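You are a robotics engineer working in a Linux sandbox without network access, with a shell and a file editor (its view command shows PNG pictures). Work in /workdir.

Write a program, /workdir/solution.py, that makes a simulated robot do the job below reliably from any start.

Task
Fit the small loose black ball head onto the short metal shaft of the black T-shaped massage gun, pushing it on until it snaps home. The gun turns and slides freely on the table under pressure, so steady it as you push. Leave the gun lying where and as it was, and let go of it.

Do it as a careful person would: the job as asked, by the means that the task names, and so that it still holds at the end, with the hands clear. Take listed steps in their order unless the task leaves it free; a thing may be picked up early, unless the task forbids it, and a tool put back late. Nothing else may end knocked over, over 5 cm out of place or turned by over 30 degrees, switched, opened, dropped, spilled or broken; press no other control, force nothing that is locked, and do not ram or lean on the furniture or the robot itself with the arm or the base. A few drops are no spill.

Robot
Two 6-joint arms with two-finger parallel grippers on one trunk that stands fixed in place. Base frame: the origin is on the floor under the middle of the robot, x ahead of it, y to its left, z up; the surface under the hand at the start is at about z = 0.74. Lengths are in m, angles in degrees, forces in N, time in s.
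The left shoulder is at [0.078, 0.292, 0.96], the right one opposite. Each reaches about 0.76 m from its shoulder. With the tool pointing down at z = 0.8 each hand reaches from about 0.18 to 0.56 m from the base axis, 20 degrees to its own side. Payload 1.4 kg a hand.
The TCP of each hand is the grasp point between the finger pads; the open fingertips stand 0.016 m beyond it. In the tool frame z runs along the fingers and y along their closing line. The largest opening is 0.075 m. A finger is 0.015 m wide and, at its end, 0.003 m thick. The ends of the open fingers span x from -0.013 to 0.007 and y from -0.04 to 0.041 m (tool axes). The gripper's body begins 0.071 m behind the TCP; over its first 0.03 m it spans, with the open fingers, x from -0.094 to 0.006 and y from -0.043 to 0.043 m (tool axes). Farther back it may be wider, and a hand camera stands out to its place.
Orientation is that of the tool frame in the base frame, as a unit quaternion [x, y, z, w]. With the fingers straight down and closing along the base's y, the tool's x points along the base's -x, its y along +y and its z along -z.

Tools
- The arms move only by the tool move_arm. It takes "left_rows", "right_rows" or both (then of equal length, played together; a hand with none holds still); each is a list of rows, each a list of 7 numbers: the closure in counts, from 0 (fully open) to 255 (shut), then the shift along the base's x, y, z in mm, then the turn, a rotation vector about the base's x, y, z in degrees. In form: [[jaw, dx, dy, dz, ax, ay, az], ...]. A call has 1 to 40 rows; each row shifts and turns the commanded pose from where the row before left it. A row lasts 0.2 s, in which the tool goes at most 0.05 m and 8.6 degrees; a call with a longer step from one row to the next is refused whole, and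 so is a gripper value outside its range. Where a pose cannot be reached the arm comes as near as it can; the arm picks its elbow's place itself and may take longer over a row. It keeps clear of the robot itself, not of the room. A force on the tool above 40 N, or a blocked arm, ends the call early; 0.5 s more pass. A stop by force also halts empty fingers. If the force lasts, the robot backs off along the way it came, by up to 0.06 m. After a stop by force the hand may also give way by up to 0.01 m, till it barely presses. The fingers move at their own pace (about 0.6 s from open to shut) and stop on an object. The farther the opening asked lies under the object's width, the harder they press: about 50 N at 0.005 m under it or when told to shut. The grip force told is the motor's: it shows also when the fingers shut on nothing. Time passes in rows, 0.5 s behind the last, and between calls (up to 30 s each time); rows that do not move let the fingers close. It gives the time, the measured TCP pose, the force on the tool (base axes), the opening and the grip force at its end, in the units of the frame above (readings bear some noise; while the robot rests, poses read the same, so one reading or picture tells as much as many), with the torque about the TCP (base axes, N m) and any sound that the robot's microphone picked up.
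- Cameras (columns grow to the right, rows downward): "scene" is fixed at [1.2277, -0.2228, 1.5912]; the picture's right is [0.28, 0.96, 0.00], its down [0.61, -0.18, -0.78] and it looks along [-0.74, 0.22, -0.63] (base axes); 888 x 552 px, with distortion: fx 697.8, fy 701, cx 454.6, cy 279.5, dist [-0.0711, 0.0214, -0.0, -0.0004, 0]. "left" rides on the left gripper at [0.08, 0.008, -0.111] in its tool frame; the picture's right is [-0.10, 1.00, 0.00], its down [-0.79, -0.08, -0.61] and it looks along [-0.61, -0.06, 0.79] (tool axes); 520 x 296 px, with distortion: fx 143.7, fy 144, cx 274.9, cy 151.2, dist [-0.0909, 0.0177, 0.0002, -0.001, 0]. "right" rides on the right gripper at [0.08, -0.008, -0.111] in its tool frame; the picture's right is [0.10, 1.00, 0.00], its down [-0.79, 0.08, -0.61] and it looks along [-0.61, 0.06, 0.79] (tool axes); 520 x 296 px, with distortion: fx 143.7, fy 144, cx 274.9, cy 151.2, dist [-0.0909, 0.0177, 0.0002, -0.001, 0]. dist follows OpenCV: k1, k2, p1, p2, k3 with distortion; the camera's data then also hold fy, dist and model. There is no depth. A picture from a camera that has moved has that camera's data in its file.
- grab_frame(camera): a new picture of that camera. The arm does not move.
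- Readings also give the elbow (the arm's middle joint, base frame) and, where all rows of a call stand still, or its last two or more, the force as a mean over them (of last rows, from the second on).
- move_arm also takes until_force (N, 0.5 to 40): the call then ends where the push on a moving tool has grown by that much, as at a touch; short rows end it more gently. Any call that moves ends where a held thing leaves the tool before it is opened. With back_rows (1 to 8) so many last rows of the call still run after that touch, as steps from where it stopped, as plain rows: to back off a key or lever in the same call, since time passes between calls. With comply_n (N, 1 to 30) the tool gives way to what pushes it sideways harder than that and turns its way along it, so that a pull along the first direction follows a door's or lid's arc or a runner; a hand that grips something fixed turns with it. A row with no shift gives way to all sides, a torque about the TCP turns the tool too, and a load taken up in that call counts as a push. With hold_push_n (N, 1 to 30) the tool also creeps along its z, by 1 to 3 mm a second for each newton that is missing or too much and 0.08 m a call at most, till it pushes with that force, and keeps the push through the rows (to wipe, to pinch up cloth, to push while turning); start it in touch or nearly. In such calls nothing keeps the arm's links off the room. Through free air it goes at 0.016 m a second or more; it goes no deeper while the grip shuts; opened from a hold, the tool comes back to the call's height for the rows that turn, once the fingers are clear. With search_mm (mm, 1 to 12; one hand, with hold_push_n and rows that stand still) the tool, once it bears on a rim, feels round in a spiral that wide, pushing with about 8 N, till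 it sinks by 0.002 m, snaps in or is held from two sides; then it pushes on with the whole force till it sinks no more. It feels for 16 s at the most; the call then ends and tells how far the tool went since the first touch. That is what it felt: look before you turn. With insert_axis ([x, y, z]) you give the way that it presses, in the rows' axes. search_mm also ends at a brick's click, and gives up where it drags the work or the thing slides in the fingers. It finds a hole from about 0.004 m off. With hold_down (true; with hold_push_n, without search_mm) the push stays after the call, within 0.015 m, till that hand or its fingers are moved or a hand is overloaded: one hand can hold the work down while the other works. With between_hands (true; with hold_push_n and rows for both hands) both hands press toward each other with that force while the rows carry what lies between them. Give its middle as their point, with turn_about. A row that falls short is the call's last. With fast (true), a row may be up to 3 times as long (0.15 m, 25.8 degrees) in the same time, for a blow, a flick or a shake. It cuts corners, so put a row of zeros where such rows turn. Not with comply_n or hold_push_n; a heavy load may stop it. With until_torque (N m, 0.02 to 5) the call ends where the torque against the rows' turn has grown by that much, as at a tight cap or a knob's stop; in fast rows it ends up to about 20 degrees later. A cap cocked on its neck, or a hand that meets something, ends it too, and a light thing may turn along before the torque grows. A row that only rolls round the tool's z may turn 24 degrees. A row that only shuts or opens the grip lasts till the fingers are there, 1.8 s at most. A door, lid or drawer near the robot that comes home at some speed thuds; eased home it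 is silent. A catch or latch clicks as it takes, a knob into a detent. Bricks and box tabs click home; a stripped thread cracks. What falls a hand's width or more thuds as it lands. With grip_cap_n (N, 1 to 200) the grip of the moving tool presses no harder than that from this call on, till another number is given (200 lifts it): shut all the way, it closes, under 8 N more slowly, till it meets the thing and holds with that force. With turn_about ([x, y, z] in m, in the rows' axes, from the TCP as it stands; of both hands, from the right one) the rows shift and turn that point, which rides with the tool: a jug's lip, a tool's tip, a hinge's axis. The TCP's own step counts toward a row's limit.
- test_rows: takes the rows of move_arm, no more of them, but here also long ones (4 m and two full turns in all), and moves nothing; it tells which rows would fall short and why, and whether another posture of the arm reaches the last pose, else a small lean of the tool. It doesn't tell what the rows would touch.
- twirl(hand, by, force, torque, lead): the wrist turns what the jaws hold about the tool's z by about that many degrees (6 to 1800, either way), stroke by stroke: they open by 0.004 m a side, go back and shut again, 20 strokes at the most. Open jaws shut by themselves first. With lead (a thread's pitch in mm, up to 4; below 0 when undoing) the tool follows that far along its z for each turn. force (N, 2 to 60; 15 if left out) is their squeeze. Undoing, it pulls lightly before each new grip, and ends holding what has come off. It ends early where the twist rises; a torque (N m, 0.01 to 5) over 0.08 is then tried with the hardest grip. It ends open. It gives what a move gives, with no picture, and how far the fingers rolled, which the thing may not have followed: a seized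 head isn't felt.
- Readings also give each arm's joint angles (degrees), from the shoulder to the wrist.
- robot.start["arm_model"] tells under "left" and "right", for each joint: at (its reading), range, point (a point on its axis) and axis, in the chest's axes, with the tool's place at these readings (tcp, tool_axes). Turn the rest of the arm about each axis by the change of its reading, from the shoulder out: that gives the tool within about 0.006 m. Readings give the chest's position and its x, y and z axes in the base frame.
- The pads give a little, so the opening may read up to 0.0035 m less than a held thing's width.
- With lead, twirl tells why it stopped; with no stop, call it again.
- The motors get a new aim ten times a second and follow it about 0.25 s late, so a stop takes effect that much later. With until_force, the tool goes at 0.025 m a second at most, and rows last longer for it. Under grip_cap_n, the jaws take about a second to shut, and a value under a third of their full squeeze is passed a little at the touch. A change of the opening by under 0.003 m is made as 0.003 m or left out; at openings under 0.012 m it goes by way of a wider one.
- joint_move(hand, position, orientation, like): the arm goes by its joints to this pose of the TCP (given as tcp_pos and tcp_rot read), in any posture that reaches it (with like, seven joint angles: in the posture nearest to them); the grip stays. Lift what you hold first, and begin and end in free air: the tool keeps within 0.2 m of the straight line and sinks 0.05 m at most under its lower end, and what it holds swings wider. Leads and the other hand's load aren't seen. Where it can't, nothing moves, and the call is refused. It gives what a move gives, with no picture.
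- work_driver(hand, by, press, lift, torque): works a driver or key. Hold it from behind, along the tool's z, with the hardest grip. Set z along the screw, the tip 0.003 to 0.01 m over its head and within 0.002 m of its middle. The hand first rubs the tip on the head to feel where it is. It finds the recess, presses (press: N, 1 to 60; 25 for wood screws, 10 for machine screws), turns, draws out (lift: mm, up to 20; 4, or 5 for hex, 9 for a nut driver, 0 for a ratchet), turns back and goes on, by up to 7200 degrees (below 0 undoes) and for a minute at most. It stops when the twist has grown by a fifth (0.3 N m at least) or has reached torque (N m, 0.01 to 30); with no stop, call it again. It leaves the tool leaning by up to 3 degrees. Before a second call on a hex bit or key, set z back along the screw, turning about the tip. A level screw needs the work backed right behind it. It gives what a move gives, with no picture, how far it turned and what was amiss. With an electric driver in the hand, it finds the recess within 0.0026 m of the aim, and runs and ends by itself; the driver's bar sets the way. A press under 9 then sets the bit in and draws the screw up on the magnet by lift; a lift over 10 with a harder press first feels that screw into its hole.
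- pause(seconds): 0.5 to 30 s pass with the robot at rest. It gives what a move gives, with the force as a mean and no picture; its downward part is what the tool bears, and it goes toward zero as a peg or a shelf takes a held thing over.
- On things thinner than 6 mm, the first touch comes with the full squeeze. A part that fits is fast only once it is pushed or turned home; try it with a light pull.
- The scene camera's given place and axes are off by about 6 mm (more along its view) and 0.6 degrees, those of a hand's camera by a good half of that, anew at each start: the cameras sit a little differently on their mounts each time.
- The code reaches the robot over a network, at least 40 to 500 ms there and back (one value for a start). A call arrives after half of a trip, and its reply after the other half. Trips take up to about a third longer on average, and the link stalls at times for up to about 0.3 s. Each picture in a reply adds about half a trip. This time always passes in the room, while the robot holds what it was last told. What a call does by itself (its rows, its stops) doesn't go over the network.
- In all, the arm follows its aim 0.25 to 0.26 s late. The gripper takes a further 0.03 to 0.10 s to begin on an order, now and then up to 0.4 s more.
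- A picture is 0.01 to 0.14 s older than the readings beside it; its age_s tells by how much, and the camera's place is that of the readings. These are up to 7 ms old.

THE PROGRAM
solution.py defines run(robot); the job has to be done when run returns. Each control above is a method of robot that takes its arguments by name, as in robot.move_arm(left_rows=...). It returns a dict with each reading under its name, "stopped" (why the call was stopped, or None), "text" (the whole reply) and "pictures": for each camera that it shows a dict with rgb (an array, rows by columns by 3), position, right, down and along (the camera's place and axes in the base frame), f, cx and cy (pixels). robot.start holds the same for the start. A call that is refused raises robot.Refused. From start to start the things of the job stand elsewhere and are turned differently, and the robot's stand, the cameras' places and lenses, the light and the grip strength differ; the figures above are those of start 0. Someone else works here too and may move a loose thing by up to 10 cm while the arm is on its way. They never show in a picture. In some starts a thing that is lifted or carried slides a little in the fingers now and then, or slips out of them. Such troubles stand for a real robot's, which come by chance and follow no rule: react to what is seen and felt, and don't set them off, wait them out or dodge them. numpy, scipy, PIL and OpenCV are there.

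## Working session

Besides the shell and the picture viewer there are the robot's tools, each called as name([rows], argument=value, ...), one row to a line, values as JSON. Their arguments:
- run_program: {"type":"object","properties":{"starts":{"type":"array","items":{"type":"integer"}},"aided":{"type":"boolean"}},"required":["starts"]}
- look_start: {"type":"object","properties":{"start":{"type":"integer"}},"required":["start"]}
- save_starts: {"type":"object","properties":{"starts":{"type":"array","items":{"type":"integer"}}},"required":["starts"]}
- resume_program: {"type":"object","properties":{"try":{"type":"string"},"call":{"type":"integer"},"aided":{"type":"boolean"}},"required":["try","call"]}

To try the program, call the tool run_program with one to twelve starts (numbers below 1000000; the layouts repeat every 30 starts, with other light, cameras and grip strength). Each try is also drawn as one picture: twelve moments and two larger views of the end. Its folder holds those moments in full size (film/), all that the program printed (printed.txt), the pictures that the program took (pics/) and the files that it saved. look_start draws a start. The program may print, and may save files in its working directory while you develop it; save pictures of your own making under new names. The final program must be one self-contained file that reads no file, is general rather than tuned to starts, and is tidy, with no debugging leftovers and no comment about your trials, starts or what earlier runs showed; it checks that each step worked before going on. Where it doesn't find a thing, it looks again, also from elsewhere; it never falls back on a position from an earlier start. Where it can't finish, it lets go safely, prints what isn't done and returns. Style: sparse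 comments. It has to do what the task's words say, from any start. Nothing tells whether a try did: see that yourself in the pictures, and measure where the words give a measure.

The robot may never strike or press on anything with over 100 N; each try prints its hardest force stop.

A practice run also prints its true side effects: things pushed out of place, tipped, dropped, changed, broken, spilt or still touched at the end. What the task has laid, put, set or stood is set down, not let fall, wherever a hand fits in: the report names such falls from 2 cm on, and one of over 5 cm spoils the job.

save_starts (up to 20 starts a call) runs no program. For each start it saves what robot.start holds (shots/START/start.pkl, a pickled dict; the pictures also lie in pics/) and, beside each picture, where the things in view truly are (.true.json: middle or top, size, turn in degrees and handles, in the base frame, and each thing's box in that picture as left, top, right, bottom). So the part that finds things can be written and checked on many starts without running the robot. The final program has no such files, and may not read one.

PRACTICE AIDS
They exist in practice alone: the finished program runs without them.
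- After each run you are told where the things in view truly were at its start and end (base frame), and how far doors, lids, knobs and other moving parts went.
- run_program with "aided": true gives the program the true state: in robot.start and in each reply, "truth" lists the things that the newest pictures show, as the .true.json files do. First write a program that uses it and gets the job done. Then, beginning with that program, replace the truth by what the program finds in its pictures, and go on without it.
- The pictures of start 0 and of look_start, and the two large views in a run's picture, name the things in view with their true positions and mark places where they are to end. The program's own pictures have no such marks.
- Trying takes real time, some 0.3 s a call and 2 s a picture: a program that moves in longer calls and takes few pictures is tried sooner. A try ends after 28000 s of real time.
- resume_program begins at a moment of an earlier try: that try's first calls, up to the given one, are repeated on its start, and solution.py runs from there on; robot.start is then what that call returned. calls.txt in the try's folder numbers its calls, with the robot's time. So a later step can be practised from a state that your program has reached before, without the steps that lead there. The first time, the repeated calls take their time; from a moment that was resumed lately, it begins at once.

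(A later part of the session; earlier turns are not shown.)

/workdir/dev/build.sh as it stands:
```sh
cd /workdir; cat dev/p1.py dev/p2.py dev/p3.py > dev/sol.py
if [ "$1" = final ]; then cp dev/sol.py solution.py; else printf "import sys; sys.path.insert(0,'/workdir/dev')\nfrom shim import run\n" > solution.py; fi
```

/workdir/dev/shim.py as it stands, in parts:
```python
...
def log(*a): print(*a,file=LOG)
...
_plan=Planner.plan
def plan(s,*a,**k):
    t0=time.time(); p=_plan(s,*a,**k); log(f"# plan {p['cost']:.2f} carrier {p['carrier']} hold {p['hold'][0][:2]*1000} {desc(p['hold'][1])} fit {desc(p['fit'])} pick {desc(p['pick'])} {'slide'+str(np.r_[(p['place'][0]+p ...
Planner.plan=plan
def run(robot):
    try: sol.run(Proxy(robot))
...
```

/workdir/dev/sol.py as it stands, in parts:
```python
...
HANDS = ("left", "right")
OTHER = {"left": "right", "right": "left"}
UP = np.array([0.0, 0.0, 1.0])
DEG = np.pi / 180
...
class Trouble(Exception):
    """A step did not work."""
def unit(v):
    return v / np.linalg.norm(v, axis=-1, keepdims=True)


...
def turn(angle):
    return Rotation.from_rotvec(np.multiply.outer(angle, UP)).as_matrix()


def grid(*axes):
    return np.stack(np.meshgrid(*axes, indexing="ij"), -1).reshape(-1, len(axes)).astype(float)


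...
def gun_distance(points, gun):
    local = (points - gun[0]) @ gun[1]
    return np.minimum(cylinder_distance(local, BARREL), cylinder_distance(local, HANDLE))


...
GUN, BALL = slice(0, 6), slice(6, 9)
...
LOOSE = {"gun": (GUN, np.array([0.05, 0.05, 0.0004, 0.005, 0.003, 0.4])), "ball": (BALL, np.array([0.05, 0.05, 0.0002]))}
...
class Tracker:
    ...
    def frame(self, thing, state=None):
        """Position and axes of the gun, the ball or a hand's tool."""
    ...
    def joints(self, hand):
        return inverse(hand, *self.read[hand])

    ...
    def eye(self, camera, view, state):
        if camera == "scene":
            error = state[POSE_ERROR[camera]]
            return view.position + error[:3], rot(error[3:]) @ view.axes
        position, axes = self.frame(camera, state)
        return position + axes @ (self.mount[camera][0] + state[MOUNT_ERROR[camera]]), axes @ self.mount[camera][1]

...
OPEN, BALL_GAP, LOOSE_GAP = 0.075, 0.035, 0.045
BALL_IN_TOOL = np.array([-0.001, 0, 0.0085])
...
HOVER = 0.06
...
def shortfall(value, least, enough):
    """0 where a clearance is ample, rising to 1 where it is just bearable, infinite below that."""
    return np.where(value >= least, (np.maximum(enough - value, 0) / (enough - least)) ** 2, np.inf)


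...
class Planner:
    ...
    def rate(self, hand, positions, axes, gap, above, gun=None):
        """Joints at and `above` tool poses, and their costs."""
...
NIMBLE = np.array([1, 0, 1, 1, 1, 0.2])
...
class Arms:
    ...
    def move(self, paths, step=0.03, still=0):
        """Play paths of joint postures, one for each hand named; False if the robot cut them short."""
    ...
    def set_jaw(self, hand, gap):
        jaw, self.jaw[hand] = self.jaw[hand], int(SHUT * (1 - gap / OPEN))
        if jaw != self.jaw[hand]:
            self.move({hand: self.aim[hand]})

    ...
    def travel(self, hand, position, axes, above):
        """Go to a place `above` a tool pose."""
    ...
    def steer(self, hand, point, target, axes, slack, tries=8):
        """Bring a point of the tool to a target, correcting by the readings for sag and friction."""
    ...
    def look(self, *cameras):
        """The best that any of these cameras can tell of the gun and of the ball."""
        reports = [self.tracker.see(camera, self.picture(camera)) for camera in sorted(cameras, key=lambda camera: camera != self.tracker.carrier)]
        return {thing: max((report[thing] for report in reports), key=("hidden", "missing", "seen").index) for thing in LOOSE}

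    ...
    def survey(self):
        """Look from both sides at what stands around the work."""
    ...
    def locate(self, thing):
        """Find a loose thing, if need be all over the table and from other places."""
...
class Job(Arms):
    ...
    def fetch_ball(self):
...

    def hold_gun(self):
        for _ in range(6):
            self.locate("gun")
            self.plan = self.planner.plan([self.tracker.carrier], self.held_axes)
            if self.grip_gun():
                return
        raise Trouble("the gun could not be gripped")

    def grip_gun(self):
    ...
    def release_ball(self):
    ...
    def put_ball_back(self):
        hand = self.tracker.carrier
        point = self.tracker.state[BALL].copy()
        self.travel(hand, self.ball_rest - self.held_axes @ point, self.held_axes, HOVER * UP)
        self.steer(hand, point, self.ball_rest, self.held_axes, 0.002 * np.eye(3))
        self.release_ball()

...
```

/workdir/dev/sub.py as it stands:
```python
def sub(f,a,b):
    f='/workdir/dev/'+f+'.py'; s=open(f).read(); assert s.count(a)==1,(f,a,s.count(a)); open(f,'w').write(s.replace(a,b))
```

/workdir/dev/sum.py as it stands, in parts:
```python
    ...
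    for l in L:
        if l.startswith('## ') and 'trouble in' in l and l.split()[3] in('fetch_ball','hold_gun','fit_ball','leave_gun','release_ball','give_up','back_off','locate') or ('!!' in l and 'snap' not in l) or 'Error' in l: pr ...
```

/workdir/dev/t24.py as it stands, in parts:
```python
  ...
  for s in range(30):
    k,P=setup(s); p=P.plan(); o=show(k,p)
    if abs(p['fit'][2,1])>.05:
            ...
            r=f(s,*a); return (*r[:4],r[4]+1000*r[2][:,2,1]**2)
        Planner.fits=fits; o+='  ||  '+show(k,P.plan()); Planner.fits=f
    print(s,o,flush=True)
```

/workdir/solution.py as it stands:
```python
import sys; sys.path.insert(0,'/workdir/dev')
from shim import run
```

```bash
cd /workdir/dev; cat xq.py | head -30; cat > /tmp/e.py <<'EOF'
from sub import sub
sub('p2', '''def tilted(lean, side):
    """Axes of a tool that points down with its camera toward +x, leant that way and tipped sideways (degrees)."""
    return Rotation.from_euler("YX", np.c_[lean, 180 + side], degrees=True).as_matrix()''',
'''def tilted(lean, side=0):
    """Axes of a tool that points down with its camera toward +x, leant that way and tipped sideways (degrees)."""
    return Rotation.from_euler("YX", np.c_[lean, 180 + side + 0 * lean], degrees=True).as_matrix()''')
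sub('p2', " + 0.3 * (1 + axes[:, 2, 2]) + 15 * axes[:, 2, 1] ** 2", " + 0.3 * (1 + axes[:, 2, 2])")
sub('p2', '''    def picks(self, hand, tilts):''', '''    def picks(self, hand, ball, tilts):''')
sub('p2', '''self.rate(hand, self.tracker.frame("ball")[0] - axes @ BALL_IN_TOOL, axes, OPEN - 0.01, HOVER * UP)
        return joints.reshape(len(tilts), -1, 6), axes.reshape(len(tilts), -1, 3, 3), cost.reshape(len(tilts), -1)
''', '''self.rate(hand, ball - axes @ BALL_IN_TOOL, axes, OPEN - 0.01, HOVER * UP)
        return joints.reshape(len(tilts), -1, 6), axes.reshape(len(tilts), -1, 3, 3), cost.reshape(len(tilts), -1)

    def set_down(self, hand, near, held):
        """A free place for the ball close to `near`, and the axes with which to put it there."""
        steps = np.arange(-0.1, 0.101, 0.02)
        x, y, heading = grid(steps, steps, np.arange(0, 360, 20) * DEG).T
        places, axes = near + np.c_[x, y, 0 * x], turn(heading) @ held
        cost = self.rate(hand, places - axes @ BALL_IN_TOOL, axes, LOOSE_GAP, HOVER * UP)[2] + 10 * np.hypot(x, y) + 0.1 * (1 - np.cos(heading))
        cost += 2 * shortfall(gun_distance(places, self.tracker.frame("gun")), 0.025, 0.08)
        return places[cost.argmin()], axes[cost.argmin()]
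''')
sub('p2', '''    def plan(self, carriers=HANDS, held=None):
        """The best postures for both hands; `held` gives the tool's axes at the pick if the ball is already in hand."""
        best, lying = {"cost": np.inf}, self.tracker.frame("gun")
        tilts = tilted(*grid(range(-30, 46, 5), (-8, 0, 8)).T) if held is None else held[None]
        holds = {carrier: self.holds(OTHER[carrier], lying) for carrier in carriers}
        picks = {carrier: self.picks(carrier, tilts) for carrier in carriers if held is None}
''', '''    def plan(self, ball=None, held=None):
        """The best postures for both hands, given the ball's place on the table or else the tool's axes as it took it."""
        best, lying = {"cost": np.inf}, self.tracker.frame("gun")
        carriers, tilts = (HANDS, tilted(np.arange(-30, 46, 5))) if held is None else ([self.tracker.carrier], held[None])
        holds = {carrier: self.holds(OTHER[carrier], lying) for carrier in carriers}
        picks = {carrier: self.picks(carrier, ball, tilts) for carrier in carriers if held is None}
''')
sub('p2', '''        if np.isinf(best["cost"]):
            raise Trouble("no posture lets both hands work on the gun")
        return best
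''', '''        return best
''')
sub('p3', "tilted(20, 0)[0]", "tilted(20)[0]")
sub('p3', "(0, 1.5, 0.053)", "(0.003, 1.5, 0.053)")
sub('p3', '''            self.plan = self.planner.plan()
''', '''            self.adopt(self.planner.plan(self.tracker.frame("ball")[0]))
''')
sub('p3', '''    def places(self):
        """Where the things''', '''    def adopt(self, plan):
        if np.isinf(plan["cost"]):
            raise Trouble("no posture lets both hands work on the gun")
        self.plan = plan

    def places(self):
        """Where the things''')
sub('p3', '''    def hold_gun(self):
        for _ in range(6):
            self.locate("gun")
            self.plan = self.planner.plan([self.tracker.carrier], self.held_axes)
            if self.grip_gun():
                return
''', '''    def take_both(self):
        """Pick the ball up and grip the gun; the ball is taken anew if the gun has come to lie awkwardly for it."""
        for _ in range(6):
            if not self.tracker.carrier:
                self.fetch_ball()
            self.locate("gun")
            plan = self.planner.plan(held=self.held_axes)
            if plan["cost"] > AWKWARD * self.planner.care:
                place = self.planner.set_down(self.tracker.carrier, self.ball_rest, self.held_axes)[0]
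                if plan["cost"] > self.planner.plan(place)["cost"] + AWKWARD * self.planner.care:
                    self.put_ball_back()
                    continue
            self.adopt(plan)
            if self.grip_gun():
                return
''')
sub('p3', '''            if not self.tracker.carrier:
                self.fetch_ball()
            self.hold_gun()
''', '''            self.take_both()
''')
sub('p3', "SHUT = 255\n", "SHUT = 255\nAWKWARD = 2.5  # the cost of a plan that is worth a second pick to avoid\n")
sub('p3', '''        point = self.tracker.state[BALL].copy()
        self.travel(hand, self.ball_rest - self.held_axes @ point, self.held_axes, HOVER * UP)
        self.steer(hand, point, self.ball_rest, self.held_axes, 0.002 * np.eye(3))
        self.release_ball()
''', '''        point, (place, axes) = self.tracker.state[BALL].copy(), self.planner.set_down(hand, self.ball_rest, self.held_axes)
        self.travel(hand, place - axes @ point, axes, HOVER * UP)
        self.steer(hand, point, place + 0.008 * UP, axes, 0.004 * np.eye(3))
        for _ in range(12):
            if self.tracker.force[hand][2] < TOUCH:
                self.move({hand: self.aim[hand] + self.correction(hand, -0.002 * UP)}, 0.012, 2)
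        for gap in CAGE:
            self.set_jaw(hand, gap)
        self.release_ball()
''')
sub('p3', '''                step = 0.85 * NIMBLE * (np.linalg.pinv(self.tracker.levers[hand][:3] * NIMBLE) @ offset)
''', '''                step = self.correction(hand, 0.85 * offset)
''')
sub('p3', '''    def eased(self, hand, down):''', '''    def correction(self, hand, offset):
        return NIMBLE * (np.linalg.pinv(self.tracker.levers[hand][:3] * NIMBLE) @ offset)

    def eased(self, hand, down):''')
sub('p3', "FRICTION = np.array([16, 16, 5.5])\n", "FRICTION = np.array([16, 16, 5.5])\nTOUCH = 3\nCAGE = (0.029, 0.033)\n")
EOF
PYTHONPATH=. python /tmp/e.py; sed -i 's/ hold_gun / take_both /' shim.py; sed -i "s/'hold_gun'/'take_both'/" sum.py
python - <<'EOF'
s=open('/workdir/dev/shim.py').read()
s=s.replace("t0=time.time(); p=_plan(s,*a,**k); log(","t0=time.time(); p=_plan(s,*a,**k)\n    if np.isinf(p['cost']): log('#  no plan'); return p\n    log(")
open('/workdir/dev/shim.py','w').write(s)
EOF
grep -n "no plan" -A1 shim.py | cut -c1-150
cat > xp.py <<'EOF'
import shim,sol
from sol import *
def exp(robot):
    job=Job(robot); job.survey()
    for i in range(3):
        job.fetch_ball(); job.put_ball_back()
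sol.run=exp
run=shim.run
EOF
cd ..; bash dev/build.sh;  printf "import sys; sys.path.insert(0,'/workdir/dev')\nfrom xp import run\n" > solution.py
```

```text
import sys,numpy as np
sys.path.insert(0,'/workdir/dev')
from sol import *
np.set_printoptions(precision=1,suppress=True,linewidth=250,sign=' ')
class X:
    def __init__(s,robot,hand): s.r=robot; s.h=hand; s.T={}; s.heard=''; s.f=open('log.txt','w',buffering=1); s.note(robot.start)
    def note(s,r):
        s.last=r
        for t in r.get('truth') or []: s.T[t['name']]=t
        g,b=s.T['massage gun'],s.T['ball head']; s.G=turn(g['yaw']*DEG); s.rel=(np.array(b['centre'])-g['centre'])@s.G*1000-[46,47,1]
        s.heard+=r.get('heard') or ''; s.tilt=b['tilt']
        s.line=f"{s.rel} t{b['tilt']}/{g['tilt']} yaw{b['yaw']-g['yaw']} z{b['foot_top_z']} F{np.array(r.get(s.h+'_wrist_force',[0,0,0]))@s.G} {r.get('heard') or ''}"
    def go(s,d=(0,0,0),a=(0,0,0),n=1,say=True):
        row=[255,*(s.G@np.array(d)/n),*(s.G@np.array(a)/n)]
        s.note(s.r.move_arm(**{s.h+'_rows':[row]*n},turn_about=[0,0,-.005]))
        if say: print(np.array(d,float),np.array(a,float),s.line,file=s.f)
    def hold(s,t,tol=.9,k=6):
        for _ in range(k):
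            e=np.array(t)-s.rel
            if abs(e).max()<tol or s.heard: break
            s.go(np.clip(.8*e,-4,4))
69:    if np.isinf(p['cost']): log('#  no plan'); return p
70-    log(f"# plan {p['cost']:.2f} carrier {p['carrier']} hold {p['hold'][0][:2]*1000} {desc(p['hold'][1])} fit {desc(p['fit'])} pick {desc(p['pick']
```

run_program(starts=[103,59,100,101], aided=true)

```text
start 103: the program ran to its end; ended at 211 s after 148 calls; force stops 0; side effects: none; picture: runs/047_start103/film.png
truly, at the start (base frame, m): massage gun middle [0.343, 0.124, 0.76], turned -116.0 degrees; ball head middle [0.37, -0.11, 0.755], turned -90.0 degrees; inner tier steel tube middle [0.567, 0.502, 0.951], turned -164.0 degrees; panel sleeve middle [0.566, 0.506, 0.951], turned -164.0 degrees; mate cup middle [0.558, -0.267, 0.788], turned -90.0 degrees; flat side panel middle [0.615, 0.219, 0.74], its own corners [[0.508, 0.277, 0.74], [0.507, 0.165, 0.74], [0.721, 0.161, 0.74], [0.723, 0.273, 0.74]], 100% lying open; inner tier side panel middle [0.566, 0.506, 0.85], its own corners [[0.55, 0.56, 0.758], [0.582, 0.452, 0.758], [0.582, 0.452, 0.942], [0.55, 0.56, 0.942]], 5% lying open; phone middle [0.647, -0.12, 0.79], turned -130.0 degrees; flask cup middle [0.558, -0.365, 0.972], turned -70.0 degrees; vacuum flask middle [0.558, -0.365, 0.857], turned -70.0 degrees; flat side panel middle [0.676, 0.211, 0.741], its own corners [[0.572, 0.273, 0.741], [0.565, 0.162, 0.741], [0.78, 0.149, 0.74], [0.787, 0.26, 0.74]], 100% lying open; panel sleeve middle [0.566, 0.506, 0.748], turned -164.0 degrees; middle tier steel tube middle [0.519, 0.667, 0.951], turned -164.0 degrees; panel sleeve middle [0.518, 0.671, 0.951], turned -164.0 degrees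; carton lid middle [0.733, -0.188, 0.795], turned to -0.0 degrees (shut 0.0, open 170.0)
truly, at the end (base frame, m): massage gun middle [0.343, 0.124, 0.76], turned -116.0 degrees; ball head middle [0.363, -0.114, 0.754], turned -46.0 degrees; flask cup middle [0.558, -0.365, 0.972], turned -70.0 degrees; mate cup middle [0.558, -0.267, 0.788], turned -90.0 degrees; phone middle [0.647, -0.12, 0.79], turned -130.0 degrees; vacuum flask middle [0.558, -0.365, 0.857], turned -70.0 degrees; pen middle [0.55, -0.46, 0.745], turned -30.0 degrees; carton lid middle [0.733, -0.188, 0.795], turned to -0.0 degrees (shut 0.0, open 170.0); green carton middle [0.733, -0.188, 0.767], turned -129.0 degrees; black case middle [0.695, -0.366, 0.767], turned -130.0 degrees
truly, parts that move: carton lid turns from 0 (shut) to 170 (open) degrees: -0 at the start, -0 to -0 on the way, -0 at the end

start 59: the program ran to its end; ended at 56 s after 45 calls; force stops 0; side effects: none; picture: runs/047_start59/film.png
truly, at the start (base frame, m): massage gun middle [0.508, 0.127, 0.76], turned -18.0 degrees; ball head middle [0.42, -0.06, 0.755], turned -90.0 degrees; mate cup middle [0.608, -0.217, 0.788], turned -90.0 degrees; flask cup middle [0.608, -0.315, 0.972], turned -70.0 degrees; vacuum flask middle [0.608, -0.315, 0.857], turned -70.0 degrees; phone middle [0.697, -0.07, 0.79], turned -130.0 degrees
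truly, at the end (base frame, m): massage gun middle [0.508, 0.127, 0.76], turned -18.0 degrees; ball head middle [0.423, -0.062, 0.754], turned -87.0 degrees; mate cup middle [0.608, -0.217, 0.788], turned -90.0 degrees; phone middle [0.697, -0.07, 0.79], turned -130.0 degrees; vacuum flask middle [0.608, -0.315, 0.857], turned -70.0 degrees; flask cup middle [0.608, -0.315, 0.972], turned -70.0 degrees; carton lid middle [0.783, -0.138, 0.795], turned to -0.0 degrees (shut 0.0, open 170.0); green carton middle [0.783, -0.138, 0.767], turned -130.0 degrees; inner tier steel tube middle [0.617, 0.552, 0.951], turned -164.0 degrees; panel sleeve middle [0.616, 0.556, 0.951], turned -164.0 degrees; loose steel tube middle [0.779, 0.053, 0.745], turned -90.0 degrees; loose steel tube middle [0.791, 0.028, 0.745], turned -92.0 degrees; black case middle [0.745, -0.316, 0.767], turned -130.0 degrees; inner tier side panel middle [0.616, 0.556, 0.85], its own corners [[0.6, 0.61, 0.758], [0.632, 0.502, 0.758], [0.632, 0.502, 0.942], [0.6, 0.61, 0.942]], 5% lying open; loose steel tube middle [0.825, 0.008, 0.745], turned -92.0 degrees; loose steel tube middle [0.82, 0.04, 0.745], turned -92.0 degrees
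truly, parts that move: carton lid turns from 0 (shut) to 170 (open) degrees: -0 at the start, -0 to -0 on the way, -0 at the end
turn f(s,*a,**k)
                ~^^^^^^^^^^
  File "/workdir/dev/sol.py", line 1138, in fetch_ball
    self.adopt(self.planner.plan(self.tracker.frame("ball")[0]))
    ~~~~~~~~~~^^^^^^^^^^^^^^^^^^^^^^^^^^^^^^^^^^^^^^^^^^^^^^^^^^
  File "/workdir/dev/sol.py", line 1094, in adopt
    raise Trouble("no posture lets both hands work on the gun")
sol.Trouble: no posture lets both hands work on the gun

start 100: the program ran to its end; ended at 149 s after 114 calls; force stops 0; side effects: none; picture: runs/047_start100/film.png
truly, at the start (base frame, m): massage gun middle [0.412, 0.183, 0.76], turned 13.0 degrees; ball head middle [0.37, -0.06, 0.755], turned -90.0 degrees; inner tier steel tube middle [0.567, 0.552, 0.951], turned -164.0 degrees; panel sleeve middle [0.566, 0.556, 0.951], turned -164.0 degrees; inner tier side panel middle [0.566, 0.556, 0.85], its own corners [[0.55, 0.61, 0.758], [0.582, 0.502, 0.758], [0.582, 0.502, 0.942], [0.55, 0.61, 0.942]], 5% lying open; flat side panel middle [0.615, 0.269, 0.74], its own corners [[0.509, 0.327, 0.74], [0.507, 0.215, 0.74], [0.722, 0.211, 0.74], [0.724, 0.323, 0.74]], 100% lying open; panel sleeve middle [0.566, 0.556, 0.748], turned -164.0 degrees; flat side panel middle [0.676, 0.261, 0.741], its own corners [[0.572, 0.323, 0.741], [0.565, 0.212, 0.741], [0.78, 0.198, 0.74], [0.787, 0.31, 0.74]], 100% lying open; mate cup middle [0.558, -0.217, 0.788], turned -90.0 degrees; phone middle [0.647, -0.07, 0.79], turned -130.0 degrees; flask cup middle [0.558, -0.315, 0.972], turned -70.0 degrees; vacuum flask middle [0.558, -0.315, 0.857], turned -70.0 degrees; middle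 tier steel tube middle [0.519, 0.717, 0.951], turned -164.0 degrees; panel sleeve middle [0.518, 0.721, 0.951], turned -164.0 degrees; middle tier side panel middle [0.518, 0.721, 0.85], its own corners [[0.502, 0.775, 0.758], [0.534, 0.667, 0.758], [0.534, 0.667, 0.942], [0.502, 0.775, 0.942]], 6% lying open
truly, at the end (base frame, m): massage gun middle [0.412, 0.183, 0.76], turned 13.0 degrees; ball head middle [0.369, -0.057, 0.754], turned -87.0 degrees; flask cup middle [0.558, -0.315, 0.972], turned -70.0 degrees; mate cup middle [0.558, -0.217, 0.788], turned -90.0 degrees; phone middle [0.647, -0.07, 0.79], turned -130.0 degrees; vacuum flask middle [0.558, -0.315, 0.857], turned -70.0 degrees; pen middle [0.55, -0.41, 0.745], turned -30.0 degrees; loose steel tube middle [0.729, 0.053, 0.745], turned -90.0 degrees; carton lid middle [0.733, -0.138, 0.795], turned to -0.0 degrees (shut 0.0, open 170.0); green carton middle [0.733, -0.138, 0.767], turned -130.0 degrees; loose steel tube middle [0.741, 0.028, 0.745], turned -92.0 degrees; flat side panel middle [0.615, 0.269, 0.74], its own corners [[0.509, 0.327, 0.74], [0.507, 0.215, 0.74], [0.722, 0.211, 0.74], [0.724, 0.323, 0.74]], 100% lying open; loose steel tube middle [0.775, 0.008, 0.745], turned -92.0 degrees; loose steel tube middle [0.77, 0.04, 0.745], turned -92.0 degrees; parts tray middle [0.47, -0.57, 0.757], turned -10.0 degrees; black case middle [0.695, -0.316, 0.767], turned -130.0 degrees
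truly, parts that move: carton lid turns from 0 (shut) to 170 (open) degrees: -0 at the start, -0 to -0 on the way, -0 at the end

start 101: the program ran to its end; ended at 189 s after 157 calls; force stops 0; side effects: none; picture: runs/047_start101/film.png
truly, at the start (base frame, m): massage gun middle [0.468, 0.181, 0.76], turned 66.0 degrees; ball head middle [0.42, -0.06, 0.755], turned -90.0 degrees; flat side panel middle [0.665, 0.269, 0.74], its own corners [[0.558, 0.327, 0.74], [0.557, 0.215, 0.74], [0.771, 0.211, 0.74], [0.773, 0.323, 0.74]], 100% lying open; inner tier steel tube middle [0.617, 0.552, 0.951], turned -164.0 degrees; mate cup middle [0.608, -0.217, 0.788], turned -90.0 degrees; panel sleeve middle [0.616, 0.556, 0.951], turned -164.0 degrees; flask cup middle [0.608, -0.315, 0.972], turned -70.0 degrees; inner tier side panel middle [0.616, 0.556, 0.85], its own corners [[0.6, 0.61, 0.758], [0.632, 0.502, 0.758], [0.632, 0.502, 0.942], [0.6, 0.61, 0.942]], 5% lying open
truly, at the end (base frame, m): massage gun middle [0.468, 0.181, 0.76], turned 66.0 degrees; ball head middle [0.423, -0.051, 0.754], turned -86.0 degrees; flask cup middle [0.608, -0.315, 0.972], turned -70.0 degrees; mate cup middle [0.608, -0.217, 0.788], turned -90.0 degrees; phone middle [0.697, -0.07, 0.79], turned -130.0 degrees; vacuum flask middle [0.608, -0.315, 0.857], turned -70.0 degrees; loose steel tube middle [0.779, 0.054, 0.745], turned -90.0 degrees; loose steel tube middle [0.791, 0.028, 0.745], turned -92.0 degrees; carton lid middle [0.783, -0.138, 0.795], turned to -0.0 degrees (shut 0.0, open 170.0); green carton middle [0.783, -0.138, 0.767], turned -129.0 degrees; flat side panel middle [0.665, 0.269, 0.74], its own corners [[0.558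, 0.327, 0.74], [0.557, 0.215, 0.74], [0.771, 0.211, 0.74], [0.773, 0.323, 0.74]], 100% lying open; pen middle [0.6, -0.41, 0.745], turned -30.0 degrees; loose steel tube middle [0.82, 0.04, 0.745], turned -92.0 degrees; loose steel tube middle [0.825, 0.008, 0.745], turned -92.0 degrees; flat side panel middle [0.726, 0.261, 0.741], its own corners [[0.622, 0.323, 0.741], [0.615, 0.212, 0.741], [0.83, 0.199, 0.74], [0.837, 0.31, 0.74]], 100% lying open; parts tray middle [0.52, -0.57, 0.757], turned -10.0 degrees
truly, parts that move: carton lid turns from 0 (shut) to 170 (open) degrees: -0 at the start, -0 to -0 on the way, -0 at the end
```

```bash
cd /workdir; for s in 103 59 100 101; do echo == $s; grep -E '^# (plan|put|rel| no)|^ +[0-9]+ .* g(2|3[0-5]|45)|!!' runs/047_start$s/log.txt | sed -E 's/ +/ /g; s/ move//; s/ p\[[^]]*\]//' | cut -c1-110 | awk '{k=$0; sub(/.* t/,"",k); g=$0; sub(/.* g/,"",g); sub(/ .*/,"",g); if (k!=pk || g!=pg || /^#/) print; pk=k; pg=g}' | head -44; done
```

```text
== 103
# plan 1.71 carrier left hold [-60. -45.] 90/-30/0 fit 156/15/0 pick 60/15/0 1.6s
 24 38.8 l1 F[ 2.8 -3.5 0.2] g25.0 true[152. 78.5 -6. ] t5 
 25 40.7 l5 F[-3.9 5.5 -2.1] g25.0 true[ 151.1 75.8 44. ] t6 
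# put_ball_back
 27 42.6 l2 F[ 4.2 -5.3 -0.6] g25.0 true[ 144.8 72.8 42. ] t7 
 28 44.9 l7 F[ 1.5 -1.3 1. ] g25.0 true[ 149.8 83. 15. ] t4 
 29 46.7 l5 F[-4.5 6. 1.2] g25.0 true[ 149.3 79.4 2. ] t5 
 32 51.0 l3 F[ 2.3 -2.4 0.6] g25.0 true[150.2 79.9 -4. ] t4 
 38 59.9 l1 F[ 0.2 -0.3 0.4] g29.1 true[155.2 81.2 -6. ] t18 
 39 61.0 l1 F[ 1.6 -1.5 0.3] g33.1 true[157.9 80.2 -7. ] t27 
# release_ball
 40 62.2 l1 F[-0.1 0.3 0.3] g45.2 true[157.9 80.2 -7. ] t27 
# plan 1.67 carrier left hold [-60. -45.] 90/-30/0 fit 156/15/0 pick 60/15/0 1.0s
 69 100.3 l1 F[-0.3 0.7 -0.1] g25.0 true[157.4 78.9 -6. ] t27 
 70 102.1 l5 F[-3. 2.8 -2.3] g25.0 true[ 156. 77.1 42. ] t28 
# put_ball_back
 72 104.5 l4 F[ 3.6 -5.8 -0.7] g25.0 true[ 151.9 69.6 41. ] t29 
 73 106.8 l7 F[-0.1 0.1 1.7] g25.0 true[ 156.5 82.9 15. ] t26 
 74 108.7 l5 F[ 0.2 -0.3 1.4] g25.0 true[ 154.7 79.8 2. ] t27 
 78 114.5 l3 F[ 3. -3.3 2.2] g25.0 true[155.6 80.3 -7. ] t26 
 80 117.6 l1 F[ 0.2 -0.1 -0.1] g29.0 true[155.6 80.3 -7. ] t28 
 81 118.8 l1 F[ 1.1 -1.1 -0.2] g33.1 true[155.6 80.3 -7. ] t27 
# release_ball
 82 120.2 l1 F[-0.5 0.5 0.2] g45.2 true[155.6 80.3 -7. ] t27 
# plan 1.62 carrier left hold [-60. -45.] 90/-30/0 fit 156/15/0 pick 60/15/0 0.9s
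 130 185.2 l1 F[-0.7 1. 0.4] g24.8 true[155.6 80.3 -6. ] t30 
 131 187.0 l5 F[ 3.4 -3. -2.8] g24.8 true[ 153.3 75.8 41. ] t31 
# put_ball_back
 133 189.7 l5 F[ 1.1 0.5 -1.1] g24.8 true[ 158.2 65.9 42. ] t32 
 134 191.9 l7 F[-0. 0.5 1.4] g24.8 true[ 161.9 78.9 16. ] t28 
 135 193.8 l5 F[-1.6 3.2 1.3] g24.8 true[ 158.2 74.9 1. ] t29 
 142 203.9 l3 F[ 2. -2.6 4.1] g24.8 true[159.1 75.3 -7. ] t28 
 143 205.8 l1 F[-0. 0.1 0.3] g28.9 true[159.1 75.3 -7. ] t28 
 144 206.8 l1 F[-0.1 -0.1 -0. ] g32.9 true[159.1 75.3 -7. ] t27 
# release_ball
== 59
# plan 3.53 carrier right hold [-60.8 -70.5] 269/5/-8 fit 162/-30/0 pick 320/-30/0 slide[ -35 -44 -160] 2.0s
 25 34.9 r1 F[-2.1 -1.9 0.6] g25.3 true[ -71.9 -252. -6. ] t1 
# put_ball_back
 28 37.8 r2 F[ 0.6 2.9 -1.9] g25.0 true[ -69.8 -268.2 45. ] t2 
 31 42.3 r3 F[-1. -0.7 1.2] g25.0 true[ -71. -251.7 3. ] t3 
 32 43.5 r3 F[ 0.3 2. 0.2] g25.0 true[ -71. -251.7 0. ] t4 
 34 45.8 r3 F[-1.2 -0.1 0.5] g25.0 true[ -71. -251.7 -4. ] t5 
 35 47.0 r3 F[-0.9 0.3 1.1] g25.0 true[ -71. -251.7 -5. ] t6 
 39 51.6 r3 F[-1. 2.2 4. ] g25.0 true[ -70.3 -250.5 -6. ] t7 
 40 52.6 r1 F[ 0. 3. 2.8] g29.3 true[ -67.5 -252.7 -7. ] t27 
 41 53.6 r1 F[-1.2 0.9 2.7] g33.0 true[ -68.4 -253. -7. ] t27 
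# release_ball
 42 54.5 r1 F[-1.1 0.7 3. ] g45.0 true[ -68.4 -253. -7. ] t27 
 43 55.9 r4 F[ 4.2 5.5 -2.9] g45.2 true[ -68.4 -253. -7. ] t27 
# no plan
== 100
# plan 2.23 carrier left hold [-96.9 -0. ] 180/40/0 fit 180/-20/0 pick 220/-20/0 slide[ 0 0 60] 1.5s
 20 31.3 l1 F[ 1.1 -0.2 0. ] g24.8 true[-141.6 -274.3 -6. ] t2 
 21 33.0 l5 F[ 0.2 0.6 -2.6] g24.8 true[-145. -271.5 41. ] t3 
# put_ball_back
 23 34.7 l2 F[-2.2 0.7 -1.7] g24.8 true[-144.7 -274.6 49. ] t3 
 24 36.8 l7 F[ 0.5 -0.6 1.4] g24.8 true[-139.6 -278.9 18. ] t1 
 25 38.5 l5 F[-0.6 0.3 1.5] g24.8 true[-140.6 -274.5 4. ] t2 
 34 50.1 l1 F[ 3.4 -1. 3.4] g29.2 true[-144.7 -274.6 -6. ] t25 
 35 51.2 l1 F[-0.2 1.9 3.5] g33.1 true[-145.4 -277.5 -7. ] t35 
# release_ball
 36 52.3 l1 F[ 2.9 -0.9 2.9] g45.0 true[-145.4 -277.5 -7. ] t35 
 37 53.9 l4 F[-1.4 -0.6 -1.5] g45.0 true[-145. -275.6 -7. ] t27 
# plan 2.27 carrier left hold [-96.9 -0. ] 180/40/0 fit 180/-20/0 pick 220/-20/0 slide[ 0 0 60] 1.2s
 61 83.0 l1 F[ 0.5 0.2 0.5] g24.8 true[-145. -275.6 -6. ] t28 
# put_ball_back
 64 86.6 l2 F[-1.5 0.2 -1.9] g24.8 true[-147.9 -274.9 48. ] t28 
 65 88.8 l7 F[ 1.3 -0.9 1. ] g24.8 true[-142.9 -280.2 15. ] t27 
 66 90.5 l5 F[-3.2 2.8 1.1] g24.8 true[-145.9 -275.4 3. ] t28 
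 69 94.4 l3 F[ 1.5 -0.3 1.1] g24.8 true[-143.5 -273.9 -4. ] t29 
 74 101.3 l1 F[-1.6 1.1 0.2] g28.8 true[-143.5 -273.9 -7. ] t27 
 75 102.2 l1 F[-1.2 1.4 0.2] g32.8 true[-143.5 -273.9 -7. ] t27 
# release_ball
 76 103.3 l1 F[-0.3 0.6 -0.2] g45.0 true[-143.5 -273.9 -7. ] t27 
# plan 2.27 carrier left hold [-96.9 -0. ] 180/40/0 fit 180/-20/0 pick 220/-20/0 slide[ 0 0 60] 1.3s
 96 126.2 l1 F[ 0.6 0.4 0.9] g24.8 true[-143.5 -273.9 -7. ] t27 
 97 127.9 l5 F[ 2.7 -2.7 -3.4] g24.8 true[-147.7 -269.8 38. ] t28 
# put_ball_back
 99 129.5 l2 F[ 4.4 -4. -0.8] g24.8 true[-145.5 -273.4 47. ] t27 
 100 131.6 l7 F[ 0.2 -0.3 1.6] g24.8 true[-141.5 -278.4 17. ] t26 
 101 133.3 l5 F[-0.4 0.7 1.3] g24.8 true[-143.3 -272.9 0. ] t27 
 102 134.6 l3 F[-4.3 3.6 1.6] g24.8 true[-143.1 -271.9 -1. ] t28 
 109 144.0 l1 F[ 2.6 -0.4 2.4] g28.8 true[-141.9 -271.2 -7. ] t27 
 110 144.9 l1 F[ 1.2 0.6 2.7] g32.8 true[-141.9 -271.2 -7. ] t27 
# release_ball
 111 146.0 l1 F[ 3.8 -1.4 2.1] g45.0 true[-141.9 -271.2 -7. ] t27 
== 101
# plan 0.78 carrier left hold [-96.4 0.8] 175/35/-7 fit 186/-25/0 pick 240/-25/0 0.0s
 40 52.4 l1 F[ 2.7 -1.6 0.1] g25.2 true[-286.2 -102.5 -6. ] t3 
 41 54.1 l5 F[ 3.9 -2.2 -1.9] g25.2 true[-285.6 -98.9 40. ] t2 
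# put_ball_back
 43 55.5 l2 F[-2. 0.7 -1.8] g25.2 true[-283.3 -96.8 49. ] t2 
 44 57.6 l7 F[-1.8 1. 1.5] g25.2 true[-285. -105.2 11. ] t4 
 45 59.1 l4 F[ 1.7 -0.4 0.7] g25.2 true[-282.5 -100.9 2. ] t3 
 47 61.7 l3 F[ 1.2 -0.2 1.1] g25.2 true[-282.2 -104. 0. ] t4 
 48 62.9 l3 F[ 2.7 -0.5 1. ] g25.2 true[-281.3 -103.6 -2. ] t5 
 53 69.0 l1 F[-3.2 2.8 2.1] g29.1 true[-282.5 -100.9 -6. ] t12 
 54 70.6 l1 F[ 3.2 -1.4 1.2] g33.3 true[-282.5 -100.9 -7. ] t15 
# release_ball
 55 71.7 l1 F[ 2. -0.4 0.9] g45.1 true[-278. -98.8 -7. ] t25 
# plan 0.78 carrier left hold [-96.4 0.8] 175/35/-7 fit 186/-25/0 pick 240/-25/0 0.0s
 86 106.2 l1 F[-2.5 1.7 0.1] g24.9 true[-278.5 -100.2 -7. ] t26 
 87 107.9 l5 F[-1.8 1.9 -2.8] g24.9 true[-278.3 -95.7 39. ] t25 
# put_ball_back
 89 109.4 l2 F[ 1.6 -1.2 -2.7] g24.9 true[-277.7 -92.1 43. ] t25 
 90 111.4 l7 F[-0.6 0.8 1.4] g24.9 true[-279.2 -105.9 18. ] t27 
 91 113.1 l5 F[-0.1 0.3 1.6] g24.9 true[-278.1 -101.1 2. ] t26 
 93 115.7 l3 F[-4. 2.8 1.3] g24.9 true[-276.7 -99.3 -4. ] t25 
 94 116.9 l3 F[ 0.4 0.6 0.8] g24.9 true[-276.2 -100.3 -5. ] t26 
 96 119.2 l1 F[ 3.1 -0.8 0.5] g29.1 true[-276.2 -100.3 -7. ] t25 
 97 120.1 l1 F[-1.9 1.3 1.1] g33.0 true[-276.2 -100.3 -7. ] t25 
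# release_ball
 98 121.1 l1 F[-1.1 0.9 0.6] g45.1 true[-276.2 -100.3 -7. ] t25 
# plan 0.78 carrier left hold [-96.4 0.8] 175/35/-7 fit 186/-25/0 pick 240/-25/0 0.0s
 138 166.7 l1 F[ 1.7 -0.7 0.4] g24.9 true[-275.8 -101.2 -7. ] t26 
 139 168.4 l5 F[ 6. -2.9 -3. ] g24.9 true[-275.2 -97.6 39. ] t25 
# put_ball_back
 141 169.9 l2 F[-1.4 0.8 -0.7] g24.9 true[-274.2 -95. 44. ] t25 
 142 171.9 l7 F[-2.3 1.2 1.9] g24.9 true[-275.1 -105.2 15. ] t27 
 143 173.6 l5 F[-3.6 2. 1.2] g24.9 true[-274.9 -100.8 1. ] t26 
 151 183.7 l3 F[ 4.9 -0.9 3.8] g24.9 true[-274.5 -101.7 -7. ] t27 
 152 184.7 l1 F[ 4.3 -0.6 2.7] g29.1 true[-275.8 -101.2 -7. ] t18 
 153 185.6 l1 F[ 0.1 1.5 3. ] g33.0 true[-276.2 -100.3 -7. ] t21 
# release_ball
 154 186.7 l1 F[ 3.9 -0.7 2.1] g45.1 true[-276.2 -100.3 -7. ] t21 
```

```bash
cd /workdir; python - <<'EOF'
import pickle
st,EV=pickle.load(open('runs/047_start103/events.pkl','rb'))
print(EV[0][2].get('ball head')); print(EV[-1][2]['ball head'])
EOF
grep -A12 'put_ball_back' runs/046_start59/log.txt | sed -E 's/ +/ /g; s/ move//; s/ dg.*//' | cut -c1-120; tail -12 runs/046_start59/log.txt | sed -E 's/ +/ /g; s/ move//; s/ dg.*//' | cut -c1-120; tail -5 runs/047_start59/log.txt | cut -c1-200; grep -B8 'no plan' runs/047_start59/log.txt | cut -c1-200
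```

```text
{'name': 'ball head', 'centre': [0.37, -0.11, 0.755], 'size': [0.03, 0.03, 0.03], 'yaw': -90.0, 'tilt': 0, 'foot_top_z': [0.74, 0.77]}
{'name': 'ball head', 'centre': [0.363, -0.114, 0.754], 'size': [0.03, 0.03, 0.03], 'yaw': -46.0, 'tilt': 27, 'foot_top_z': [0.732, 0.776]}
# put_ball_back
 1172 1114.3 l4 p[ 503.6 180.4 901.6] F[ 0.9 -2.6 0. ] g65.5 true[-163.3 -342.3 65. ] t80 
 1173 1121.0 r31 p[417.1 -60.9 823.7] F[-4.1 -0.9 0.4] g27.8 true[ -64.1 -264.8 54. ] t56 
 1174 1123.4 r9 p[425.3 -48.8 767.4] F[-0. -0.4 1.7] g27.8 true[ -57.9 -252. -3. ] t53 
 1175 1124.8 r4 p[423.8 -49.7 764.8] F[-0.4 -0.6 2. ] g27.8 true[ -58.2 -254.3 -5. ] t53 
# release_ball
 1176 1125.8 r1 p[423.8 -49.9 764.5] F[ 0.4 -0.2 1. ] g44.7 true[ -58.2 -254.3 -7. ] t56 
 1177 1127.0 r3 p[419.4 -67.2 796.1] F[ 4.1 1.9 -2. ] g44.7 true[ -58.2 -254.3 -7. ] t56 
L 1178 left sh c1 g37/46 est[ -62.5 -252.5 -0.5] true[ -58.2 -254.3 -7. ] tilt56/1
L 1179 right ss c1 g31/32 b100/100 est[ -57.8 -253.5 -0.7] true[ -58.2 -254.3 -7. ] tilt56/1
# clear_hands
# step_aside left
# step_aside right
 1175 1124.8 r4 p[423.8 -49.7 764.8] F[-0.4 -0.6 2. ] g27.8 true[ -58.2 -254.3 -5. ] t53 
# release_ball
 1176 1125.8 r1 p[423.8 -49.9 764.5] F[ 0.4 -0.2 1. ] g44.7 true[ -58.2 -254.3 -7. ] t56 
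 1177 1127.0 r3 p[419.4 -67.2 796.1] F[ 4.1 1.9 -2. ] g44.7 true[ -58.2 -254.3 -7. ] t56 
L 1178 left sh c1 g37/46 est[ -62.5 -252.5 -0.5] true[ -58.2 -254.3 -7. ] tilt56/1
L 1179 right ss c1 g31/32 b100/100 est[ -57.8 -253.5 -0.7] true[ -58.2 -254.3 -7. ] tilt56/1
# clear_hands
# step_aside left
# step_aside right
GUNS [(1, 0.508, 0.127, -18.0, 0.782), (2, 0.508, 0.127, -18.0, 0.782), (6, 0.508, 0.127, -18.0, 0.782), (8, 0.508, 0.12
BALLZ [0.731, 0.778]
END 1179 1127.0 (array([ -58.2, -254.3, -7. ]), 56)
    raise Trouble("no posture lets both hands work on the gun")
sol.Trouble: no posture lets both hands work on the gun
GUNS [(1, 0.508, 0.127, -18.0, 0.782), (2, 0.508, 0.127, -18.0, 0.782), (6, 0.508, 0.127, -18.0, 0.782), (8, 0.508, 0.127, -18.0, 0.782), (10, 0.508, 0.127, -18.0, 0.782), (11, 0.508, 0.127, -18.0, 0.
BALLZ [0.732, 0.776]
END 45 55.9 (array([ -68.4, -253. ,   -7. ]), 27)
   40  52.6 move r1 p[417.5 -43.9 767.1] F[ 0.   3.   2.8] g29.3 true[ -67.5 -252.7   -7. ] t27 
   41  53.6 move r1 p[418.  -43.  767.5] F[-1.2  0.9  2.7] g33.0 true[ -68.4 -253.    -7. ] t27 
# release_ball
   42  54.5 move r1 p[421.4 -39.4 768.7] F[-1.1  0.7  3. ] g45.0 true[ -68.4 -253.    -7. ] t27 
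   43  55.9 move r4 p[429.8 -64.  798.4] F[ 4.2  5.5 -2.9] g45.2 true[ -68.4 -253.    -7. ] t27 
L  44 left  ss c2 g99/100 b60/100 l95/100 est[ 132.  -173.5   -2.5] true[ -68.4 -253.    -7. ] tilt27/1 dg[-3.4 -3.   0.1]-0.6 db[ 209.8   10.     1. ]
L  45 right sh c0 g63/94 est[ 132.  -173.5   -2.5] true[ -68.4 -253.    -7. ] tilt27/1 dg[-3.5 -2.9  0.1]-0.6 db[ 209.8   10.1    1. ]
# fetch_ball
#  no plan
```

```bash
cd /workdir/dev; cat > /tmp/e.py <<'EOF'
from sub import sub
sub('p1', "BALL_RADIUS = 0.015\n", "BALL_RADIUS = 0.015\nBALL_FACET = 27 * DEG  # the least tilt at which the ball lies still\n")
sub('p1', "(0.6 if thing in anew else 0.45)", "(SURE[thing] if thing in anew else 0.45)")
sub('p1', "\nNEARBY = ", "SURE = {\"gun\": 0.6, \"ball\": 0.8}  # the share of its outline that must fit for a thing to be taken as found\nNEARBY = ")
sub('p2', '''    def picks(self, hand, ball, tilts):
        """Ways to pick the ball up, a row of headings for each tilt: joints, axes and costs."""
        axes = (turn(np.arange(0, 360, 10) * DEG) @ tilts[:, None]).reshape(-1, 3, 3)
        joints, _, cost = self.rate(hand, ball - axes @ BALL_IN_TOOL, axes, OPEN - 0.01, HOVER * UP)
''', '''    def picks(self, hand, ball, tilts):
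        """Ways to pick the ball up, a row of headings for each tilt: joints, axes and costs."""
        axes = (ball[1] @ turn(np.arange(0, 360, 10) * DEG) @ tilts[:, None]).reshape(-1, 3, 3)
        joints, _, cost = self.rate(hand, ball[0] - axes @ BALL_IN_TOOL, axes, OPEN - 0.01, HOVER * UP)
        cost += shortfall(-abs(axes[:, 2, 1]), -0.06, 0)
''')
sub('p2', '''        """A free place for the ball close to `near`, and the axes with which to put it there."""
        steps = np.arange(-0.1, 0.101, 0.02)
        x, y, heading = grid(steps, steps, np.arange(0, 360, 20) * DEG).T
        places, axes = near + np.c_[x, y, 0 * x], turn(heading) @ held
        cost = self.rate(hand, places - axes @ BALL_IN_TOOL, axes, LOOSE_GAP, HOVER * UP)[2] + 10 * np.hypot(x, y) + 0.1 * (1 - np.cos(heading))
        cost += 2 * shortfall(gun_distance(places, self.tracker.frame("gun")), 0.025, 0.08)
        return places[cost.argmin()], axes[cost.argmin()]
''', '''        """A free place close to `near` and axes with which the ball will lie still there."""
        steps = np.arange(-0.1, 0.101, 0.02)
        x, y, heading, way = grid(steps, steps, np.arange(0, 360, 20) * DEG, (-1, 1)).T
        tipped = Rotation.from_rotvec(np.outer(way * BALL_FACET, unit(held[:, 1] * [1, 1, 0]))).as_matrix()
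        places, ball_axes = near + np.c_[x, y, 0 * x], turn(heading) @ tipped
        axes = ball_axes @ held
        cost = self.rate(hand, places - axes @ BALL_IN_TOOL, axes, LOOSE_GAP, HOVER * UP)[2] + 10 * np.hypot(x, y) + axes[:, 2, 2]
        cost += 2 * shortfall(gun_distance(places, self.tracker.frame("gun")), 0.025, 0.08)
        return places[cost.argmin()], ball_axes[cost.argmin()]
''')
sub('p2', '''given the ball's place on the table or else the tool's axes as it took it."""''', '''given the ball's pose on the table or else the carrier's axes with the ball upright."""''')
sub('p3', '''        self.ball_rest = self.held_axes = None  # where the ball lay, and the tool's axes as it took it
        self.gun_rest = None
''', '''        self.ball_rest = self.gun_rest = None
        self.ball_axes = np.eye(3)  # how the ball lies on the table
        self.held_axes = None  # axes of the carrier at which the ball is upright
''')
sub('p3', '''                if thing not in self.tracker.known or (again and thing == "ball"):
                    self.locate(thing)
            self.adopt(self.planner.plan(self.tracker.frame("ball")[0]))
''', '''                self.locate(thing)
            self.adopt(self.planner.plan((self.tracker.frame("ball")[0], self.ball_axes)))
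''')
sub('p3', '''        for again in range(6):
            for thing in LOOSE:''', '''        for _ in range(6):
            for thing in LOOSE:''')
sub('p3', '''        self.held_axes = self.tracker.frame(hand)[1]
''', '''        self.held_axes, self.ball_axes = self.ball_axes.T @ self.tracker.frame(hand)[1], np.eye(3)
''')
sub('p3', '''                place = self.planner.set_down(self.tracker.carrier, self.ball_rest, self.held_axes)[0]
                if plan["cost"] > self.planner.plan(place)["cost"]''', '''                ball = self.planner.set_down(self.tracker.carrier, self.ball_rest, self.held_axes)
                if plan["cost"] > self.planner.plan(ball)["cost"]''')
sub('p3', '''        point, (place, axes) = self.tracker.state[BALL].copy(), self.planner.set_down(hand, self.ball_rest, self.held_axes)
''', '''        place, ball_axes = self.planner.set_down(hand, self.ball_rest, self.held_axes)
        point, axes = self.tracker.state[BALL].copy(), ball_axes @ self.held_axes
''')
sub('p3', '''        for _ in range(12):
            if self.tracker.force[hand][2] < TOUCH:
                self.move({hand: self.aim[hand] + self.correction(hand, -0.002 * UP)}, 0.012, 2)
        for gap in CAGE:
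            self.set_jaw(hand, gap)
        self.release_ball()
''', '''        self.look(hand)
        self.steer(hand, point, place - 0.001 * UP, axes, np.diag([0.004, 0.004, 0.001]), 4)
        self.ball_axes = ball_axes
        self.set_jaw(hand, BALL_GAP)
        self.release_ball()
''')
sub('p3', "TOUCH = 3\nCAGE = (0.029, 0.033)\n", "")
EOF
PYTHONPATH=. python /tmp/e.py; sed -i 's/p=P.plan(); o=/B=(k.state[BALL],np.eye(3)); p=P.plan(B); o=/; s/show(k,P.plan())/show(k,P.plan(B))/' t24.py; cd ..;  bash dev/build.sh;  printf "import sys; sys.path.insert(0,'/workdir/dev')\nfrom xp import run\n" > solution.py
```

```text
(no output)
```

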